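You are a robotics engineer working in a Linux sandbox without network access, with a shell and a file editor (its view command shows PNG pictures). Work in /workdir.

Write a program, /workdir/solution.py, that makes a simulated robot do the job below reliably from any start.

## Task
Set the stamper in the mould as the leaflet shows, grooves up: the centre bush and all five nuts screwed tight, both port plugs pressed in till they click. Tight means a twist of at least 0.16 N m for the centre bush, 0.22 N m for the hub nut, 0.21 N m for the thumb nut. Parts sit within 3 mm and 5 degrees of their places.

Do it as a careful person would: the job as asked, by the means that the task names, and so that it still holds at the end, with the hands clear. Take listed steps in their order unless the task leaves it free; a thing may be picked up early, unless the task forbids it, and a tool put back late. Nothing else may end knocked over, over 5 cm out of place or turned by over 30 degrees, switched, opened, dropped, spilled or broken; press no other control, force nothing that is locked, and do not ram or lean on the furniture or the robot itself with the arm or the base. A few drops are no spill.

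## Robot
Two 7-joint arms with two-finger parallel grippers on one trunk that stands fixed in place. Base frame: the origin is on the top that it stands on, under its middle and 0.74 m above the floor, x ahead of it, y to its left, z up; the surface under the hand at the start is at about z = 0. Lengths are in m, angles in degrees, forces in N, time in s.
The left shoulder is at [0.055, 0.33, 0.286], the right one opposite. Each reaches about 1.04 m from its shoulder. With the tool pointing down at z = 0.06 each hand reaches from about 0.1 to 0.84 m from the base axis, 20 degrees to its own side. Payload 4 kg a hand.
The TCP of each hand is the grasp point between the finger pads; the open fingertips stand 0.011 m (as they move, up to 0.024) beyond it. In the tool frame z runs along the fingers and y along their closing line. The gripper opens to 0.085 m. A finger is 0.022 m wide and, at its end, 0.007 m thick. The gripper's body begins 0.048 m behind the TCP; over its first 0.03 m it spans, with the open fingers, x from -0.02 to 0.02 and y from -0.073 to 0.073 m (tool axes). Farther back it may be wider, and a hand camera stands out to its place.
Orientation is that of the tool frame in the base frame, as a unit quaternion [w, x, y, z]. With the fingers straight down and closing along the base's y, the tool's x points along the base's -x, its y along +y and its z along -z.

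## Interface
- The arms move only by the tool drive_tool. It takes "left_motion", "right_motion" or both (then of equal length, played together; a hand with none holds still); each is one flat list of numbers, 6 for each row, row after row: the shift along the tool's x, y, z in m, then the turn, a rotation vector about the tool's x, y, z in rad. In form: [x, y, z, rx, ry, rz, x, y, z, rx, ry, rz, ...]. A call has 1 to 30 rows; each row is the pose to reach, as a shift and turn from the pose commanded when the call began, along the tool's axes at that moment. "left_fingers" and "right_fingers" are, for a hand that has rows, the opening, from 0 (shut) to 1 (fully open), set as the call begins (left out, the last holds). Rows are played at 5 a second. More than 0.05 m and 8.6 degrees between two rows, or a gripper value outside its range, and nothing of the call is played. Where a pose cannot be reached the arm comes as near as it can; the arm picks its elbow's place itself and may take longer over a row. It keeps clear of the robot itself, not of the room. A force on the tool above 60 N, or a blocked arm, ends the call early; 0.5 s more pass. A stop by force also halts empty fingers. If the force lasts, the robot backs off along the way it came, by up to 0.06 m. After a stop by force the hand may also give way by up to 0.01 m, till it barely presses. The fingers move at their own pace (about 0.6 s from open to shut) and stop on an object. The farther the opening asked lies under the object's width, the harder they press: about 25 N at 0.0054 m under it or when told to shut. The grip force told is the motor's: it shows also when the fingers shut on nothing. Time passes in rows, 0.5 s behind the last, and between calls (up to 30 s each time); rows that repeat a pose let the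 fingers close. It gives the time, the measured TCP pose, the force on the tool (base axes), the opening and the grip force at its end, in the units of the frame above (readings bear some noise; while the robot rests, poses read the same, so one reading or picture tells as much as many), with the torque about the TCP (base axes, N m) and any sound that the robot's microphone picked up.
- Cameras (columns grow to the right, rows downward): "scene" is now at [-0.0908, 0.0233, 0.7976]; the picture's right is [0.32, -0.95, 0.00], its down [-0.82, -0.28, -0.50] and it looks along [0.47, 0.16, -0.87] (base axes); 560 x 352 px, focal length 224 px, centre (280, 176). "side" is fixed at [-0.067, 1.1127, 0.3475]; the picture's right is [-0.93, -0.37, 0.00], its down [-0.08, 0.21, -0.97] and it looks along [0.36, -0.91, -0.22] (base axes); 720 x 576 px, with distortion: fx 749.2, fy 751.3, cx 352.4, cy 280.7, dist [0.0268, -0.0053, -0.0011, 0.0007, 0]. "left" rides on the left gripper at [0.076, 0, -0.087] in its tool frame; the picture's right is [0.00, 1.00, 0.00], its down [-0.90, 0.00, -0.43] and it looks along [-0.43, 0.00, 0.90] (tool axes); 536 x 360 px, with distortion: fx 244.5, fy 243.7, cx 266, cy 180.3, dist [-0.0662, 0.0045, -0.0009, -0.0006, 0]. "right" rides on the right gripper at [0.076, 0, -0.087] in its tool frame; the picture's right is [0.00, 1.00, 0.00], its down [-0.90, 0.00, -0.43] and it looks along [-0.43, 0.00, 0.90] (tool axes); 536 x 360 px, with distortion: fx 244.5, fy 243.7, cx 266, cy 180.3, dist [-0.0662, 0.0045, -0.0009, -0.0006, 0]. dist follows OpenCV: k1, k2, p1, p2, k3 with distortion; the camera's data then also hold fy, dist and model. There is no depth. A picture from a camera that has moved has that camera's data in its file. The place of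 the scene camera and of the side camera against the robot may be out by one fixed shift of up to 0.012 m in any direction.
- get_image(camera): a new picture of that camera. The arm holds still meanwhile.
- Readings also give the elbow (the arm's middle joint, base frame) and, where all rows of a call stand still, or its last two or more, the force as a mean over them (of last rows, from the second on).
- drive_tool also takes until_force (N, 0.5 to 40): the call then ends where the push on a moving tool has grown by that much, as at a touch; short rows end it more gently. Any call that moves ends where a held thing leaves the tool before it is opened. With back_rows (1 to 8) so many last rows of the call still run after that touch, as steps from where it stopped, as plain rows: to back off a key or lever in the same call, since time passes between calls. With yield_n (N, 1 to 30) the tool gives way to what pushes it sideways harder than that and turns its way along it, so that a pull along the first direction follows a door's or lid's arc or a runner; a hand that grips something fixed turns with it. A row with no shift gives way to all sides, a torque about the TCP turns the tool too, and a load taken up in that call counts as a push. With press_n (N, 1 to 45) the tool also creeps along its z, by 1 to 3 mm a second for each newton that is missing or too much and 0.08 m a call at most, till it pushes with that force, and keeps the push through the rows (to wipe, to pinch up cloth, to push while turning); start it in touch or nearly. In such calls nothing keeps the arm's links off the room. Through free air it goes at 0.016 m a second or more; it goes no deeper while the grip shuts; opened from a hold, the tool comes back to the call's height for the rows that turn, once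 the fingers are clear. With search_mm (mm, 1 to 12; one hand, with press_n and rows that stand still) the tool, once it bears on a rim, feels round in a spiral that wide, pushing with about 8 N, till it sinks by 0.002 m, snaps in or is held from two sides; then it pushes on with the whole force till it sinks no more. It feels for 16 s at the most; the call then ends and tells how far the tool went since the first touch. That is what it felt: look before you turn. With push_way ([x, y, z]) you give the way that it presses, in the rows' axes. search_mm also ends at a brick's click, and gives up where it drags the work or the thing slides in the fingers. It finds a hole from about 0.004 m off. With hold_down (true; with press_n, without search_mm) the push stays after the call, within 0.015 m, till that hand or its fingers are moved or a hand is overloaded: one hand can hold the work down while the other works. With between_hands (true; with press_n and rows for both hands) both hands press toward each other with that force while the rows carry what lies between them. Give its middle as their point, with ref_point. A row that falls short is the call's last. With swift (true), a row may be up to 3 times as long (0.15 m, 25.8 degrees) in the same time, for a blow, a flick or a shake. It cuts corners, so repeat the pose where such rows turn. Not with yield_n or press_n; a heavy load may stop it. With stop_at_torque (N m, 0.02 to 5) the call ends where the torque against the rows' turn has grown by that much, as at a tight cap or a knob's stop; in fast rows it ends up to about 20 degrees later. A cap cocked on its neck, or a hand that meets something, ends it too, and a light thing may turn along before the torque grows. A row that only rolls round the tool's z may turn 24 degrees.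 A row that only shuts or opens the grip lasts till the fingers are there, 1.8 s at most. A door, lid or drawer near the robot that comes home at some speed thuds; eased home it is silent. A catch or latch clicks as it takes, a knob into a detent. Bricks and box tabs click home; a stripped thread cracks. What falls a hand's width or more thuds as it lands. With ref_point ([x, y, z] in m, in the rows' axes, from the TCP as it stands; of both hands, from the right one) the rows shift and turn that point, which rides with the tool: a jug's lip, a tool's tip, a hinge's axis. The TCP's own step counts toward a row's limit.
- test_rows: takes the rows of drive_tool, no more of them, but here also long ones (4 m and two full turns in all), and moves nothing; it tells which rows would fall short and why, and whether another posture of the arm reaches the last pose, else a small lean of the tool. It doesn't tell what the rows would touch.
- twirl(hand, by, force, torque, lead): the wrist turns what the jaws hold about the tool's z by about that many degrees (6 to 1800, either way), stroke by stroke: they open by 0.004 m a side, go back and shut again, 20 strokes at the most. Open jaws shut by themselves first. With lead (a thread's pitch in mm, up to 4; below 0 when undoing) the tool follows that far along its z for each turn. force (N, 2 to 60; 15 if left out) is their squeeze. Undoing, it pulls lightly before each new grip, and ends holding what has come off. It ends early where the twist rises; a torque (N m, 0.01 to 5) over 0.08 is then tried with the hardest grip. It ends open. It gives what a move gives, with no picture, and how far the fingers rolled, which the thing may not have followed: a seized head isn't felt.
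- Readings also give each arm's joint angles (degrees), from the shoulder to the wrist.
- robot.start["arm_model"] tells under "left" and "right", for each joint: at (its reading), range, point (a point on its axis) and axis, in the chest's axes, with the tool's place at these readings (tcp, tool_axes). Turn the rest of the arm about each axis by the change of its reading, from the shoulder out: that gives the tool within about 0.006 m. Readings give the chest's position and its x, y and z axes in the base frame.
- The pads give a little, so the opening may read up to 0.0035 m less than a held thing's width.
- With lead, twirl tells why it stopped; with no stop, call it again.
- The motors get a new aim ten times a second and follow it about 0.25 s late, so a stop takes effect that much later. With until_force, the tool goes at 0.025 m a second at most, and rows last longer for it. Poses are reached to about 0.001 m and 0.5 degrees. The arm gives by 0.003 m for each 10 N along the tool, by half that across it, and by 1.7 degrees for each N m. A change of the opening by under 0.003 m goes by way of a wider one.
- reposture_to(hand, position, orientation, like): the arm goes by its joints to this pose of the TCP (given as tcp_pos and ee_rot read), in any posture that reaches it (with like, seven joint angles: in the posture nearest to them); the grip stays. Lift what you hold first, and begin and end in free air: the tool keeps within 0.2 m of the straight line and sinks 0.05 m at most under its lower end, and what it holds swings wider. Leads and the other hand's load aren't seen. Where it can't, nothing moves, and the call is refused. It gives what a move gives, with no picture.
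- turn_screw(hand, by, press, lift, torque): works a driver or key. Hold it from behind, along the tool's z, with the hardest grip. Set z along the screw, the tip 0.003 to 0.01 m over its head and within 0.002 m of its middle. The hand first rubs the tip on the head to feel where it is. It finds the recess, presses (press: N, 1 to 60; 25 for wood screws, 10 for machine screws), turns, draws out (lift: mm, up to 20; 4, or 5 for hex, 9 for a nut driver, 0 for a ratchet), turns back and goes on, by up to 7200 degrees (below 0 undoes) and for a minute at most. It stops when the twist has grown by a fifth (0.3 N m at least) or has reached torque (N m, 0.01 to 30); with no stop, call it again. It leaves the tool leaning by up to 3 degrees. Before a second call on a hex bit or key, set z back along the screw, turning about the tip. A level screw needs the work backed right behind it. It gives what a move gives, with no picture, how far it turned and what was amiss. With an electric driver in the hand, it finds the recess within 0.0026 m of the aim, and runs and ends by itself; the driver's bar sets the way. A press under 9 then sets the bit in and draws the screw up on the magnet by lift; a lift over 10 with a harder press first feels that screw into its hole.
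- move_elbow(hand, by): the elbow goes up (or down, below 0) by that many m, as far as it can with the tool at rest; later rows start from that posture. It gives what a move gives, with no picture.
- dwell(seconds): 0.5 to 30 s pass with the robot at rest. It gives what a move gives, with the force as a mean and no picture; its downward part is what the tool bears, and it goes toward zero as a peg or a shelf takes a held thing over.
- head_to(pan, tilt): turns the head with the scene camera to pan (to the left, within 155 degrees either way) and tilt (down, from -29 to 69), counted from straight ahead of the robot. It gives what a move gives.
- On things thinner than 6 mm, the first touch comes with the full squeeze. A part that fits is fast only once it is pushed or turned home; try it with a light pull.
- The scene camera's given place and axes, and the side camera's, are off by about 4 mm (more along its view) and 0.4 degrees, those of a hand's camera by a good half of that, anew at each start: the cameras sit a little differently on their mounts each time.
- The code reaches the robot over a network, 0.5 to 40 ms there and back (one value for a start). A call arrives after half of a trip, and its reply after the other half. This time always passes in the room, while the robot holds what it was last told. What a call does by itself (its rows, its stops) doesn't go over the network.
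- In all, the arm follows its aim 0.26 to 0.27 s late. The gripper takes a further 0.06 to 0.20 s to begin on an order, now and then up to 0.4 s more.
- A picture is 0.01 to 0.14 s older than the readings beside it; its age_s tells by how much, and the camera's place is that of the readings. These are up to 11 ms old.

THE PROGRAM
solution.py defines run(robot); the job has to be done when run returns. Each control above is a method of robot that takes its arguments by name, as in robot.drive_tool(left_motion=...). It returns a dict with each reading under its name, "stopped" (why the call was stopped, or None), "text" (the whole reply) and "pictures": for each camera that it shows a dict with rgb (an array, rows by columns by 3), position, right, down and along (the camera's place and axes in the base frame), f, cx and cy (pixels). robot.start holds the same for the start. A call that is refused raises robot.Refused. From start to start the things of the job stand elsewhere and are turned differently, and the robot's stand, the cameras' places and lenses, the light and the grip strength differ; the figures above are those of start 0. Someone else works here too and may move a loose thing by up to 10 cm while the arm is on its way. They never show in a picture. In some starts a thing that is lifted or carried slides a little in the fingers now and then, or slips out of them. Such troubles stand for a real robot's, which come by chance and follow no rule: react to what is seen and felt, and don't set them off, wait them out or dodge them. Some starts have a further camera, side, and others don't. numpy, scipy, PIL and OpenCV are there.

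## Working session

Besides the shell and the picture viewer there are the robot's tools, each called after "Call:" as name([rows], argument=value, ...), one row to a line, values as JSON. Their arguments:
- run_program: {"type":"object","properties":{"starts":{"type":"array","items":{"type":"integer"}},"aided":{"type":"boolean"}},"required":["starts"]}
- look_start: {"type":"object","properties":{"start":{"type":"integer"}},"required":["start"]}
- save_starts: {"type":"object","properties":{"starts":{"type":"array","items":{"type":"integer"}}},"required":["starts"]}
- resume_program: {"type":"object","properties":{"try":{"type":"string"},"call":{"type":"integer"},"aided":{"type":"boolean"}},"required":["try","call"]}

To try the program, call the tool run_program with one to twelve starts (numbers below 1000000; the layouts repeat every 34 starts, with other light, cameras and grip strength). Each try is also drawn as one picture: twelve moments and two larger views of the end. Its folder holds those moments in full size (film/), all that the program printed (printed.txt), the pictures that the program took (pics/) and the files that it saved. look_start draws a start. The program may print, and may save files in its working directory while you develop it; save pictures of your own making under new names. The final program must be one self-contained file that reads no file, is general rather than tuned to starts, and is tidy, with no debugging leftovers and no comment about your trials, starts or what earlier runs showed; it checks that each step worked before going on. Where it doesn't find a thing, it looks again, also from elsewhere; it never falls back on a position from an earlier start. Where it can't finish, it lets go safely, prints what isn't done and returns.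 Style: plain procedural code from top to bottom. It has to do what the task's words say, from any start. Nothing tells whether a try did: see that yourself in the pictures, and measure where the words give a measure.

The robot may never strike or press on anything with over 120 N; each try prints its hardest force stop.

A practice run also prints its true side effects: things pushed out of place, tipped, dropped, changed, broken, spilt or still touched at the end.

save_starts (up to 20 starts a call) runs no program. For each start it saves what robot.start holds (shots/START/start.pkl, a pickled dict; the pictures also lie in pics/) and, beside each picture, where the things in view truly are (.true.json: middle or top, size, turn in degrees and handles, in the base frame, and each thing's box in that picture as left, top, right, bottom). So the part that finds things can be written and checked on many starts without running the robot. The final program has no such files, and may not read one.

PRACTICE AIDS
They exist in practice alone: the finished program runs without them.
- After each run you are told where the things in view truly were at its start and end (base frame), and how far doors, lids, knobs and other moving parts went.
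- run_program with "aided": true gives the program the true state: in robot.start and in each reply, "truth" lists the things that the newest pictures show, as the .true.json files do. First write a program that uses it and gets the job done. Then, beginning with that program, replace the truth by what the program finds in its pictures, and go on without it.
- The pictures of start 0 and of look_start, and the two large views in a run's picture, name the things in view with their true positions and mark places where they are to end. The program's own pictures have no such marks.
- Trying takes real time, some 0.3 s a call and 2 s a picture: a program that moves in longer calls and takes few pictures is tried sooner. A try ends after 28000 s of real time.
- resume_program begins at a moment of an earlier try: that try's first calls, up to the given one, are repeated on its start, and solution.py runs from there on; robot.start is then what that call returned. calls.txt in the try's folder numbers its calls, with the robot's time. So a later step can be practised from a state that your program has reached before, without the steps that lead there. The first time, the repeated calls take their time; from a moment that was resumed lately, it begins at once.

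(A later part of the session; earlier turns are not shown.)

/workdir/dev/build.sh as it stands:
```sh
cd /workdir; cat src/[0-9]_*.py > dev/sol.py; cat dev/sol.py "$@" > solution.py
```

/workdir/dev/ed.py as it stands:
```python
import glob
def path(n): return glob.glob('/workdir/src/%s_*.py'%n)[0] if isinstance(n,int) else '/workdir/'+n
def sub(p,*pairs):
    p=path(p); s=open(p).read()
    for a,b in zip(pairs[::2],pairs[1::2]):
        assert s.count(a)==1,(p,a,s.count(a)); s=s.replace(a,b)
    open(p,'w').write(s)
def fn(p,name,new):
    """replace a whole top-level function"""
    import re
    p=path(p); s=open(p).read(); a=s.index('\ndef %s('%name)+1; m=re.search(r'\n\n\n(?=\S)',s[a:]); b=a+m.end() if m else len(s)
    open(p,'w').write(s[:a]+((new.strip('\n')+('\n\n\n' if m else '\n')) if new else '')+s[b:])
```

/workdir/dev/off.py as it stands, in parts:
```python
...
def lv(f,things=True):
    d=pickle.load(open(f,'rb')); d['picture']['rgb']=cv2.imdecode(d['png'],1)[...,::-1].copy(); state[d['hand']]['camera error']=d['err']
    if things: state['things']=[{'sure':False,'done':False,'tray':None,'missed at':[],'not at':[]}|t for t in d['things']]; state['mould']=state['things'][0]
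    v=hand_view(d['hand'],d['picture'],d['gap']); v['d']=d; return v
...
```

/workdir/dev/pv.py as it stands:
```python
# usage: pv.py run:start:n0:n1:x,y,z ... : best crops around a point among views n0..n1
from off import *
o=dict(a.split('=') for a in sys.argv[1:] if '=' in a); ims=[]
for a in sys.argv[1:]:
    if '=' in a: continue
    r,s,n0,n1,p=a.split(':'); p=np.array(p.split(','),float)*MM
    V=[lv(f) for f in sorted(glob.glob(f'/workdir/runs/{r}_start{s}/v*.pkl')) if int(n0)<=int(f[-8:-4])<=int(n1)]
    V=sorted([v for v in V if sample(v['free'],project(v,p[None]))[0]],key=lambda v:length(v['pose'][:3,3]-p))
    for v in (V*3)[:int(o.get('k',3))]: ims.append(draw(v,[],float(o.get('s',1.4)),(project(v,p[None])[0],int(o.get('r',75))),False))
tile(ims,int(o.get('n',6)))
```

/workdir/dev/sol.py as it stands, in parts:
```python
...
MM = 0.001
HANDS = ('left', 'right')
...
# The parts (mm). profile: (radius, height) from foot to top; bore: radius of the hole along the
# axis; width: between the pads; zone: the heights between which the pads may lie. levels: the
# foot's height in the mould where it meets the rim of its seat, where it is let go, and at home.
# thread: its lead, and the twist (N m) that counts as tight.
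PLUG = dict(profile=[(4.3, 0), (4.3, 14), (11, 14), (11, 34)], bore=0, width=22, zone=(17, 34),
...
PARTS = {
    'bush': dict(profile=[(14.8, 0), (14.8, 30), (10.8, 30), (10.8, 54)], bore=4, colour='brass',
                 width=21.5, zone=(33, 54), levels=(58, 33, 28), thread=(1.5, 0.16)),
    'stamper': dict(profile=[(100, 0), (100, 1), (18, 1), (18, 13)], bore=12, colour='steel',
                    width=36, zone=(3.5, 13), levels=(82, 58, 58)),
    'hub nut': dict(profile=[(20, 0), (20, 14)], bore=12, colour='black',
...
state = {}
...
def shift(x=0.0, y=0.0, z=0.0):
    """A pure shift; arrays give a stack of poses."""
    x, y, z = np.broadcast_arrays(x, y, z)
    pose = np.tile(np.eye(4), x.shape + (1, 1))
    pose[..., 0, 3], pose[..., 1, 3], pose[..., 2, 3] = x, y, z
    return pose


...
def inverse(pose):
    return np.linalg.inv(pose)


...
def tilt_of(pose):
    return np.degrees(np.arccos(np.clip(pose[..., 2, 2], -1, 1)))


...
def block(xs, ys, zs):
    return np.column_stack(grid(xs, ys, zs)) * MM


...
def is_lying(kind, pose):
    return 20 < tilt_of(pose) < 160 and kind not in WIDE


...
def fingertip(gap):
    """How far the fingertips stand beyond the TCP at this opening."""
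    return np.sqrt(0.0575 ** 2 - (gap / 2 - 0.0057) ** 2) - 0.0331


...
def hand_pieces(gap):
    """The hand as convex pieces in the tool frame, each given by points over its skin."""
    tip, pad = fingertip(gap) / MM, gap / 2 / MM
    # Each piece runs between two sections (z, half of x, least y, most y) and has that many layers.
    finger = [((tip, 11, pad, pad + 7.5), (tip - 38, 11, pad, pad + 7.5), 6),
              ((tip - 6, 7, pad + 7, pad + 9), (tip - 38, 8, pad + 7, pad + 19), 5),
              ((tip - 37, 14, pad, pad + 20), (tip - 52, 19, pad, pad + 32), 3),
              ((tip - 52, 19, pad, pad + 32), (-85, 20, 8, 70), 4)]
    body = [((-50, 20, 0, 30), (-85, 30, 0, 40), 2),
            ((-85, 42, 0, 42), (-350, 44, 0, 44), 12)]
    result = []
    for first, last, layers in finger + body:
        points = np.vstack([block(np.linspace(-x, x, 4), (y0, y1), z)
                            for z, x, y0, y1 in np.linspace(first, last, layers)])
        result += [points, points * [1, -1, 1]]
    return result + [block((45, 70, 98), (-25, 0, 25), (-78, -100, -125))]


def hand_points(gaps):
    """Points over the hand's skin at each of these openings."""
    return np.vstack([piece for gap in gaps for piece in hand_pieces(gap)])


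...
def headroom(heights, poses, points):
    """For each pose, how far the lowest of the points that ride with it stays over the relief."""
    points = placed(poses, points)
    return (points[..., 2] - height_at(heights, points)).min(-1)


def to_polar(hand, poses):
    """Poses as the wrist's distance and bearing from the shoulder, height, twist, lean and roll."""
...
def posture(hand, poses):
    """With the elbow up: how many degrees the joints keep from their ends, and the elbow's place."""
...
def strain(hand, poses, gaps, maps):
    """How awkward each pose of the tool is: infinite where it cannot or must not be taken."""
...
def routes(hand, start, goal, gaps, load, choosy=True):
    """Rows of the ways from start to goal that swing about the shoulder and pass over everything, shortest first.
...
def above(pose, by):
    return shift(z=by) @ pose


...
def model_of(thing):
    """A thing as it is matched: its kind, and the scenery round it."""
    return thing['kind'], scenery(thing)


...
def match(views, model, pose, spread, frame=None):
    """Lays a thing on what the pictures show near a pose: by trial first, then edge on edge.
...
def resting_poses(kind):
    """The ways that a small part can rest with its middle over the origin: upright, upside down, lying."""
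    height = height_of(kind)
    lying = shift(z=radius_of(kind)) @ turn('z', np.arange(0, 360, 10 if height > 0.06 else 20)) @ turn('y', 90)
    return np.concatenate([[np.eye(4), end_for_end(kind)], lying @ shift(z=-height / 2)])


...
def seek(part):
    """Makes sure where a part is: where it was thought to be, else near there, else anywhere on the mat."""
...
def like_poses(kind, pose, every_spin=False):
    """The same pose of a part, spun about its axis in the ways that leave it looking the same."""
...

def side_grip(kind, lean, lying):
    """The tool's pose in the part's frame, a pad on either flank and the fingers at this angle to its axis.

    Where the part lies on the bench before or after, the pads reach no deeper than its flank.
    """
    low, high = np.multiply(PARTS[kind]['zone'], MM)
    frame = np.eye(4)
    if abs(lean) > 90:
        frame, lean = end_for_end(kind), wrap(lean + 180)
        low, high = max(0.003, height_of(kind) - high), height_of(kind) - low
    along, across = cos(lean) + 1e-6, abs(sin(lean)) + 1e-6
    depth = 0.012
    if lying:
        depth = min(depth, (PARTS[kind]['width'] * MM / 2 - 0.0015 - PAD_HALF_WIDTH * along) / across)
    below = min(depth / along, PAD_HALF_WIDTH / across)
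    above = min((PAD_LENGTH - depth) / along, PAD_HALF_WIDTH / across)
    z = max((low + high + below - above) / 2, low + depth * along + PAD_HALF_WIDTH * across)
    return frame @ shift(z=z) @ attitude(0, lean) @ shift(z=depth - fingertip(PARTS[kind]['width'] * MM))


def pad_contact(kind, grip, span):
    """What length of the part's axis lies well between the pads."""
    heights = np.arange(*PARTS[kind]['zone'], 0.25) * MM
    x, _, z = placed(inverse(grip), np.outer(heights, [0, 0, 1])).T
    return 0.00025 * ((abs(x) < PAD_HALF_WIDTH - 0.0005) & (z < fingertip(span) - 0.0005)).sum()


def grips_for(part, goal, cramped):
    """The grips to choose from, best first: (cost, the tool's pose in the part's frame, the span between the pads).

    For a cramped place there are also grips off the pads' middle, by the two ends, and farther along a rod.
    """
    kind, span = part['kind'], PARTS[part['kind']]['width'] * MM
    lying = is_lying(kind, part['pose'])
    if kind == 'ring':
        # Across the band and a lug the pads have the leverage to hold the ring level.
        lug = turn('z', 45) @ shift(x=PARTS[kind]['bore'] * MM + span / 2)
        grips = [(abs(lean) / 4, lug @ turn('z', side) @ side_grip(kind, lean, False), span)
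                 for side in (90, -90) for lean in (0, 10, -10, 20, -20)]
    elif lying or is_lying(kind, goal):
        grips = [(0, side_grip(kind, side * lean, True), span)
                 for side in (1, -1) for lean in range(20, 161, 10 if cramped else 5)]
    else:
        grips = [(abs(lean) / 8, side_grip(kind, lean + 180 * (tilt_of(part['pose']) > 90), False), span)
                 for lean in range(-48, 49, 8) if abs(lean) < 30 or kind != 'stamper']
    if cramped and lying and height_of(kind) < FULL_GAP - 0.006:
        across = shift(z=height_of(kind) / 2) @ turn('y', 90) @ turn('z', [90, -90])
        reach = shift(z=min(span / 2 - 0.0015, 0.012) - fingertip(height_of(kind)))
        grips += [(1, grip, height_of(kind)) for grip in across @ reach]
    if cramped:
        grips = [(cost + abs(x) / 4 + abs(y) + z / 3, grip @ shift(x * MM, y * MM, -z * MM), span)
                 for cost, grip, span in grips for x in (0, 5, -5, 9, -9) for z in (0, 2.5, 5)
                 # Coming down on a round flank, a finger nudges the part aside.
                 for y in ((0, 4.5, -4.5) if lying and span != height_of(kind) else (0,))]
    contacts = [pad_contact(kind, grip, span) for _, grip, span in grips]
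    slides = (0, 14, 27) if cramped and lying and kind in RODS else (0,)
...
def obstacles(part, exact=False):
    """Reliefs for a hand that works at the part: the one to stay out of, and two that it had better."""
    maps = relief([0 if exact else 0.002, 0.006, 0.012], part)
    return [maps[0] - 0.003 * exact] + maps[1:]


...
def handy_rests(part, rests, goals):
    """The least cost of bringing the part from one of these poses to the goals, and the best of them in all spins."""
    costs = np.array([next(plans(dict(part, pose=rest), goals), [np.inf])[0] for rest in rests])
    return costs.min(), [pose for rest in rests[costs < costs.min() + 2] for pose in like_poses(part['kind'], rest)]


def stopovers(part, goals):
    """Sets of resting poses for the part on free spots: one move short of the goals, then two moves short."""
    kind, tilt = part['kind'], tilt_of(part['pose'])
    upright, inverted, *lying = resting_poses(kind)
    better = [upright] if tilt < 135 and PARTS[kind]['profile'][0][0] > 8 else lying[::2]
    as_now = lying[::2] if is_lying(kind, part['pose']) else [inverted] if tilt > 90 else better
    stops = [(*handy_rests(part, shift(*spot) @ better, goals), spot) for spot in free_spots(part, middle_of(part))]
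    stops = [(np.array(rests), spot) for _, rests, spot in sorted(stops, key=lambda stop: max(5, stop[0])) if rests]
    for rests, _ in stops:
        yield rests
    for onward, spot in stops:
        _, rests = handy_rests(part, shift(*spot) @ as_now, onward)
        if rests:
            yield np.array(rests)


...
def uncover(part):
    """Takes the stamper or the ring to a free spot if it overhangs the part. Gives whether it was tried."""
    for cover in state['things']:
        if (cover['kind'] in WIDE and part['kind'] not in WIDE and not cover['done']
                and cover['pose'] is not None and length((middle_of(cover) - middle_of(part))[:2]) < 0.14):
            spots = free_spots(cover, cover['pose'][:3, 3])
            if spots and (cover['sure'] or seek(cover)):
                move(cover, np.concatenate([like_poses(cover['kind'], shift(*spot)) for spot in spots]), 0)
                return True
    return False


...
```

View /tmp/m.png

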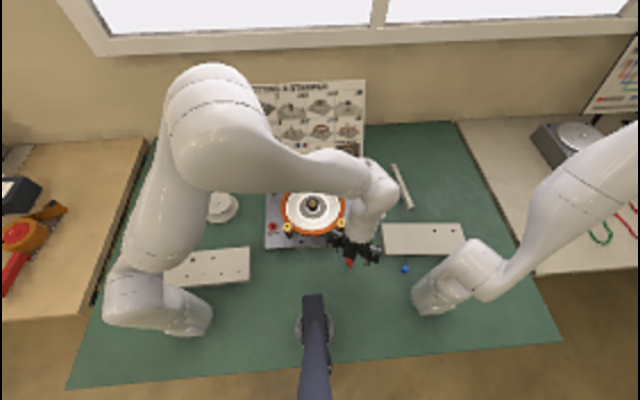

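```bash
cd /workdir; python3 - <<'E'
import sys; sys.path.insert(0,'dev')
from ed import *
sub(1,"""    body = [((-50, 20, 0, 30), (-85, 30, 0, 40), 2),
            ((-85, 42, 0, 42), (-350, 44, 0, 44), 12)]""","""    body = [((-50, 20, 0, 30), (-85, 30, 0, 40), 3),
            ((-85, 42, 0, 42), (-350, 44, 0, 44), 12)]""",
"""block(np.linspace(-x, x, 4), (y0, y1), z)""","""block(np.linspace(-x, x, 4), np.linspace(y0, y1, 2 if y1 - y0 < 25 else 4), z)""",
"""# axis; width: between the pads; zone: the heights between which the pads may lie. levels: the
# foot's height in the mould where it meets the rim of its seat, where it is let go, and at home.
# thread: its lead, and the twist (N m) that counts as tight.""",
"""# axis; width: between the pads; zone: the heights between which the pads may lie; butt: the same two
# for fingers that come from the foot's side. levels: the foot's height in the mould where it meets the
# rim of its seat, where it is let go, and at home. thread: its lead, and the twist (N m) that is tight.""",
"""                 width=21.5, zone=(33, 54), levels=(58, 33, 28), thread=(1.5, 0.16)),""",
"""                 width=21.5, zone=(33, 54), butt=dict(width=29.5, zone=(0, 30)),
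                 levels=(58, 33, 28), thread=(1.5, 0.16)),""")
sub(5,'''def side_grip(kind, lean, lying):''','''def flank(kind, from_foot=False):
    """The span between the pads on a part's flanks, and the heights between which they may lie."""
    spec = PARTS[kind].get('butt', PARTS[kind]) if from_foot else PARTS[kind]
    return np.multiply([spec['width'], *spec['zone']], MM)


def side_grip(kind, lean, lying):''',
"""    low, high = np.multiply(PARTS[kind]['zone'], MM)
    frame = np.eye(4)""","""    span, low, high = flank(kind, abs(lean) > 90)
    frame = np.eye(4)""",
"(PARTS[kind]['width'] * MM / 2 - 0.0015","(span / 2 - 0.0015",
"fingertip(PARTS[kind]['width'] * MM))","fingertip(span))",
"np.arange(*PARTS[kind]['zone'], 0.25) * MM","np.arange(*flank(kind, grip[2, 2] > 0.01)[1:], 0.00025)",
"""    kind, span = part['kind'], PARTS[part['kind']]['width'] * MM
    lying = is_lying(kind, part['pose'])
""","""    kind, span = part['kind'], flank(part['kind'])[0]
    lying, inverted = is_lying(kind, part['pose']), tilt_of(part['pose']) > 90
""",
"side_grip(kind, side * lean, True), span)","side_grip(kind, side * lean, True), flank(kind, lean > 90)[0])",
"side_grip(kind, lean + 180 * (tilt_of(part['pose']) > 90), False), span)","side_grip(kind, lean + 180 * inverted, False), flank(kind, inverted)[0])")
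E
dev/B 027_start82 1700 2100; dev/T 027_start82 1790 1860 log 190 30
```

```text
pressT
==blue plug (-45, -135)
1709: [#1034 0.95 152,-474,17 t0] r-16>z18 p.93 m.73 held DROP noput
1739: scan [#1078 0.95 329,-333,18 t179] dragT
1795: [#1094 0.95 350,-333,18 t179] l45>z11 p.87 m.74 held noput noput noput noput noput m.89 put
1854: [#1121 0.96 357,98,18 t179] l45>z11 p.86 m.75 held noput noput noput noput noput noput m.71 put
1898: [#1147 0.96 361,102,18 t180] l45>z11 p.85 m.79 held noput noput noput noput noput noput m.74 put
1952: [#1180 0.97 360,102,17 t179] r70>z11 p.91 m.87 held noput noput noput m.87 put
2011: [#1209 0.85 359,102,11 t90] r40>z18 p.81 m.93 held m.78 put g.74 pressT
1793 1799 before rise p=[350.4 -332.7 57.8] F=[-1.3 1.2 5.7] M=[1. 11. 2.] gap=0.1 g=22.1
1795 1800 drag -> True
1795 1800 seek blue plug
1807 1809 sweep_part -> blue plug #1094 c=[349.9 -332.7 17.5] tilt 179 0.95/179/0 0.50/69/20 0.48/82/23 0.47/87/24 0.44/91/24
1807 1809 examine -> True c=[349.9 -332.7 17.5] tilt 179
1807 1809 seek -> True
1832 1825 reach_for -> left [-82.4 0.1 59.4 45.2 -0.7] cramped=False span=22 to [275.6 337.2 11. ]
1832 1826 pick_up #1101 0.87 c=[349.7 -333.4 17.5] tilt 179 
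1838 1830 measure_grip #1105 0.74 c=[349.9 -332.2 48.1] tilt 178 d=[-0.1 -0. -0.1] 1.3deg
1838 1830 pick_up -> True p=[337.5 -327. 58.5] F=[-0.3 -0.1 0.2] M=[0. 0. -3.] gap=21.7 g=31.9
1838 1830 put -> False
1838 1838 put -> False
1838 1838 put -> False
1838 1838 put -> False
1838 1838 put -> False
1849 1846 measure_grip #1108 0.89 c=[356.7 100.2 31.2] tilt 178 d=[0.1 -0. -0.7] 2.7deg
1851 1855 ! #1110 stopped in (left hand): TOUCH
1852 1855 let_go foot=39.4 p=[356.1 87.3 33.7] F=[-0.2 0. 1. ] M=[-10. 2. -4.] gap=21.7 g=31.8
1854 1860 put -> True
1854 1860 seek blue plug
```

```bash
cd /workdir/dev; sh build.sh; cat t16.py; python3 - <<'E'
from off import *
v=lv('/workdir/runs/027_start82/v1105.pkl')
print(v['d'].keys()); print([t.keys() for t in v['d']['things'] if t['kind']=='blue plug'])
E
```

```text
# dry plan/drag on logged cases: run:start:n:kind
from eps import *
from lay import dry,seat_of
import lay
sol.lower=lambda *a,**k:'t'; sol.rise=lambda *a,**k:None
def gl(hand,goal,*a,**k): state['stroke']=goal[:3,3]-state[hand]['pose'][:3,3]
sol.glide=gl; sol.drive=lambda *a,**k:None
CASES='024:56:1125:blue_plug 024:35:959:pillar 024:48:364:pin 024:66:478:sleeve 024:66:499:sleeve 024:59:247:bush 024:65:987:pillar'.split()
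def case(c):
    f='/tmp/case_%s.pkl'%c
    if not os.path.exists(f):
        reset(); r,s,n,k=c.split(':'); k=k.replace('_',' ')
        E=[e for e in episodes([f'{r}_start{s}'],[k]) if e[2]=='examine']; name,k,w,fs,st=min(E,key=lambda e:abs(int(e[0].split(':')[2])-int(n)))
        S=[]
        for g in sorted(glob.glob(f'/workdir/runs/{r}_start{s}/v*.pkl')):
            d=pickle.load(open(g,'rb'))
            if d['tag']: break
            S.append(lv(g,False))
        V,part,T=load(k,fs)
        if not any(t['kind']=='leaflet' for t in state['things']):
            state['leaflet']=add_thing('leaflet',state['mould']['pose']@shift(x=.16)); find_leaflet(S[6:])
        R=sweep_part(V,part,aim(V),.04); part['pose'],sc=best_first(R+sweep_tumbled(V,part,middle_of(dict(part,pose=R[0][0]))))[0]
        print(name,'%.2f'%sc,terr(V[-1]['d']['truth'],k,part['pose']))
        pickle.dump((state['things'],part),open(f,'wb'))
    reset(); state['things'],part=pickle.load(open(f,'rb')); state['mould']=state['things'][0]; part['missed at']=[]
    for h in HANDS: state[h]['parked']=True
    return part
if __name__=='__main__':
  for c in sys.argv[1:] or CASES:
    part=case(c); k=part['kind']; pl=[p for q,p in STEPS if q==k][sum(t['kind']==k and t['done'] for t in state['things'])%len([p for q,p in STEPS if q==k])]
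    print(c,'rel',placed(inverse(state['mould']['pose']),middle_of(part))[0]*1000,'axis',part['pose'][:3,2],end=' ')
    for n in range(4):
        t=time.time(); P=part['pose']
        r=dry(part,seat_of(k,pl)); print(r,'%.0fs'%(time.time()-t),end=' '); part['pose']=P
        if 'NONE' not in r: break
        if not drag(part): print(' NODRAG',end=''); break
        s=state['stroke']; ac=unit(np.cross(part['pose'][:3,2],[0,0,1]))*is_lying(k,part['pose']); s=s-ac*(s@ac)/2; part['pose']=shift(*s)@part['pose']; print((s[:2]*1000).round(),end=' ')
    print(flush=True)
dict_keys(['hand', 'picture', 'png', 'err', 'gap', 'truth', 'tag', 'things', 'load', 'by'])
[dict_keys(['kind', 'pose', 'sure', 'done', 'tray', 'missed at', 'not at', 'last seen', 'in hand', 'gaps', 'tried'])]
```

```bash
cd /workdir/dev; python3 - <<'E'
from off import *
v=lv('/workdir/runs/027_start82/v1105.pkl'); hand='left'
part=[t for t in state['things'] if t['kind']=='blue plug'][0]
state[hand]['pose']=v['tool']; state[hand]['load']=part
for h in HANDS: state[h]['parked']=h!=hand
for meas in (0,1):
    if meas:
        pose,score=match([v],model_of(part),v['tool']@part['in hand'],(1.2,0,.7,0,2,0),v['tool']@shift(z=.012)); part['in hand']=inverse(v['tool'])@pose
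    print(part['in hand'])
    up,inv,*ly=resting_poses('blue plug')
    goals=np.array([p for r in shift(.2756,.3372)@ly[::2] for p in like_poses('blue plug',r)])
    P=goals@inverse(part['in hand']); maps=obstacles(part,True)
    c=strain(hand,P,part['gaps'],maps); ok=tilt_of(P)>85
    print(c[ok]); print(headroom(maps[0],P[ok],hand_points(part['gaps']))*1000, posture(hand,P[ok])[0])
    for p in P[np.isfinite(c)]: print(to_polar(hand,p),[len(routes(hand,v['tool'],above(p,h),[.0217],part)) for h in (.013,.05)])
E
```

```text
[[-0.71  0.   -0.71  0.01]
 [ 0.   -1.   -0.    0.  ]
 [-0.71 -0.    0.71  0.01]
 [ 0.    0.    0.    1.  ]]
[ inf  inf 5.67  inf 5.   5.   5.    inf  inf]
[  3.25 -12.03   3.25 -30.03   3.25   3.25   3.25 -13.14   3.25] [-59.2  -20.16   7.12  25.74  36.47  36.98  27.15   9.17 -15.34]
[  0.28 -51.28   0.03 -48.72 -45.     0.  ] [4, 4]
[  0.44  -9.39   0.03 -10.61 -45.     0.  ] [3, 3]
[  0.44  11.25   0.03   8.75 -45.     0.  ] [3, 3]
[  0.39  31.96   0.03  28.04 -45.     0.  ] [3, 3]
[[-0.72  0.   -0.69  0.01]
 [ 0.   -1.   -0.    0.  ]
 [-0.69 -0.    0.72  0.01]
 [ 0.    0.    0.    1.  ]]
[ inf  inf 5.73  inf 5.12 5.12  inf  inf  inf]
[  3.11 -15.21   3.11 -33.21   2.79   3.11  -1.79 -18.3    3.11] [-64.4  -17.89   7.9   26.72  37.61  38.13  28.15   9.97 -14.57]
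[  0.28 -52.07   0.02 -47.93 -46.3    0.  ] [4, 4]
[  0.44  -9.52   0.02 -10.48 -46.3    0.  ] [3, 3]
[  0.45  11.35   0.02   8.65 -46.3    0.  ] [3, 3]
```

```bash
cd /workdir; python3 - <<'E'
import sys; sys.path.insert(0,'dev')
from ed import *
sub(5,"""    as_now = lying[::2] if is_lying(kind, part['pose']) else [inverted] if tilt > 90 else better
""","""    interim = [lying[::2]] if is_lying(kind, part['pose']) else [better, [inverted]] if tilt > 90 else [better]
""","""    for onward, spot in stops:
        _, rests = handy_rests(part, shift(*spot) @ as_now, onward)""","""    for poses, (onward, spot) in itertools.product(interim, stops):
        _, rests = handy_rests(part, shift(*spot) @ poses, onward)""")
E
dev/F 027_start80 | tail -9; cd dev; sh build.sh; python3 pv.py 027:80:1460:1480:325,-16,39 027:80:1590:1610:325,-16,39
```

```text
80 sleeve (-82, -82) r0>z28 p.97 m.92 held OOR REFUSED reposture_to it found no way there; nothing moved SLIP noput
916: scan scan [#555 0.89 229,324,35 t90/90 e1] l-40>z28 p.95 m.80 held m.83 put g.75e3
80 blue plug (-45, -135)
2462: [#1453 0.96 142,-110,17 t1] l-1>z18 p.97 m.70 held DROP put g.29
2494: no(#1478 0.53) scan scan scan scan no(#1598 0.53) [#1607 0.58 325,-16,39 t7] dragF dragF uncF
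2721: no(#1616 0.37) scan scan scan scan no(#1763 0.43) FAILED the blue plug is nowhere within sight and reach

14 drops
```

View /tmp/m.png

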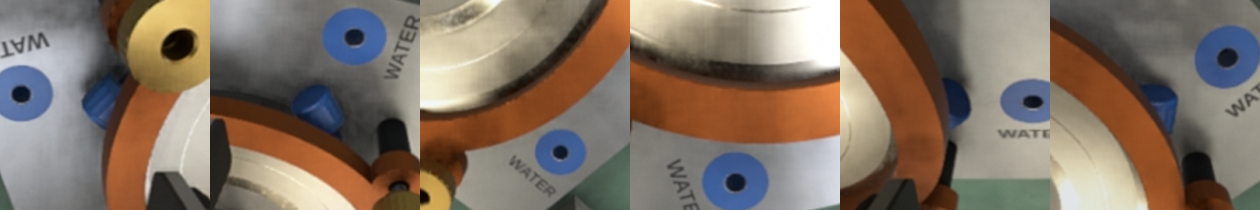

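```bash
cd /workdir; python3 - <<'E'
import sys; sys.path.insert(0,'dev')
from ed import *
sub(5,"""shift(*spot)) for spot in spots]), 0)
                return True""","""shift(*spot)) for spot in spots]), 0)
                if cover['pose'] is None:
                    seek(cover)
                return True""")
E
cd dev; sh build.sh; awk 'length>120' ../src/*.py; (timeout 560 python3 lay.py $(seq 0 16) > /tmp/l1.txt 2>&1 &  timeout 560 python3 lay.py $(seq 17 33) > /tmp/l2.txt 2>&1; wait); cat /tmp/l1.txt /tmp/l2.txt | cut -c1-200
```

```text
0 [0.36 0.23] 1.11 5 s
1 [0.36 0.03] 1.03 5 s
2 [ 0.36 -0.17] 1.07 thumb nut(-82, -82)r3.3 thumb nut(-82, -82)r3.5 5 s
3 [ 0.36 -0.27] 1.08 thumb nut(-82, -82)r1.5 red plug:r20/20>r45 11 s
4 [ 0.36 -0.27] 1.05 thumb nut(-82, -82)r1.5 5 s
5 [0.36 0.08] 1.10 5 s
6 [0.36 0.23] 1.11 red plug:l45/45>l40 11 s
7 [0.36 0.23] 1.01 5 s
8 [ 0.31 -0.07] 1.10 5 s
9 [0.36 0.23] 1.05 5 s
10 [ 0.36 -0.17] 1.12 thumb nut(-82, -82)r3.3 thumb nut(-82, -82)r3.5 5 s
11 [ 0.36 -0.17] 1.11 thumb nut(-82, -82)r3.3 thumb nut(-82, -82)r3.5 red plug:r32 4 s
12 [0.36 0.08] 1.09 4 s
13 [ 0.36 -0.17] 1.04 thumb nut(-82, -82)r3.3 thumb nut(-82, -82)r3.5 4 s
14 [ 0.36 -0.12] 1.11 red plug:r32 4 s
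15 [ 0.36 -0.17] 1.04 thumb nut(-82, -82)r3.3 thumb nut(-82, -82)r3.5 red plug:l30 4 s
16 [ 0.36 -0.17] 1.06 thumb nut(-82, -82)r3.3 thumb nut(-82, -82)r3.5 red plug:r40 4 s
17 [ 0.36 -0.07] 1.09 5 s
18 [0.36 0.03] 1.07 5 s
19 [ 0.36 -0.02] 1.07 5 s
20 [0.36 0.23] 1.10 5 s
21 [ 0.36 -0.17] 1.07 thumb nut(-82, -82)r3.3 thumb nut(-82, -82)r3.5 red plug:r32 5 s
22 [ 0.36 -0.27] 1.02 thumb nut(-82, -82)r1.5 5 s
23 [0.36 0.23] 1.09 5 s
24 [ 0.36 -0.17] 1.07 thumb nut(-82, -82)r3.3 thumb nut(-82, -82)r3.5 5 s
25 [ 0.36 -0.27] 1.08 thumb nut(-82, -82)r1.5 red plug:l40 5 s
26 [0.36 0.03] 1.06 red plug:r40/50>l30 13 s
27 [ 0.36 -0.07] 1.07 5 s
28 [ 0.36 -0.07] 1.12 red plug:r32 5 s
29 [0.36 0.23] 1.09 4 s
30 [ 0.36 -0.12] 1.11 4 s
31 [ 0.36 -0.27] 1.05 thumb nut(-82, -82)r1.5 4 s
32 [0.31 0.03] 1.11 4 s
33 [ 0.36 -0.17] 1.09 thumb nut(-82, -82)r3.3 thumb nut(-82, -82)r3.5 4 s
```

```bash
cd /workdir; sh dev/build.sh; grep -c "" solution.py; grep -n "DEV\|truth\|open(" solution.py; python3 -m pyflakes solution.py 2>/dev/null; cp solution.py keep/solution_028.py; cp -r src keep/src_028; df -h /workdir | tail -1
```

```text
1955
/dev/vda        252G  9.2G   73G  12% /
```

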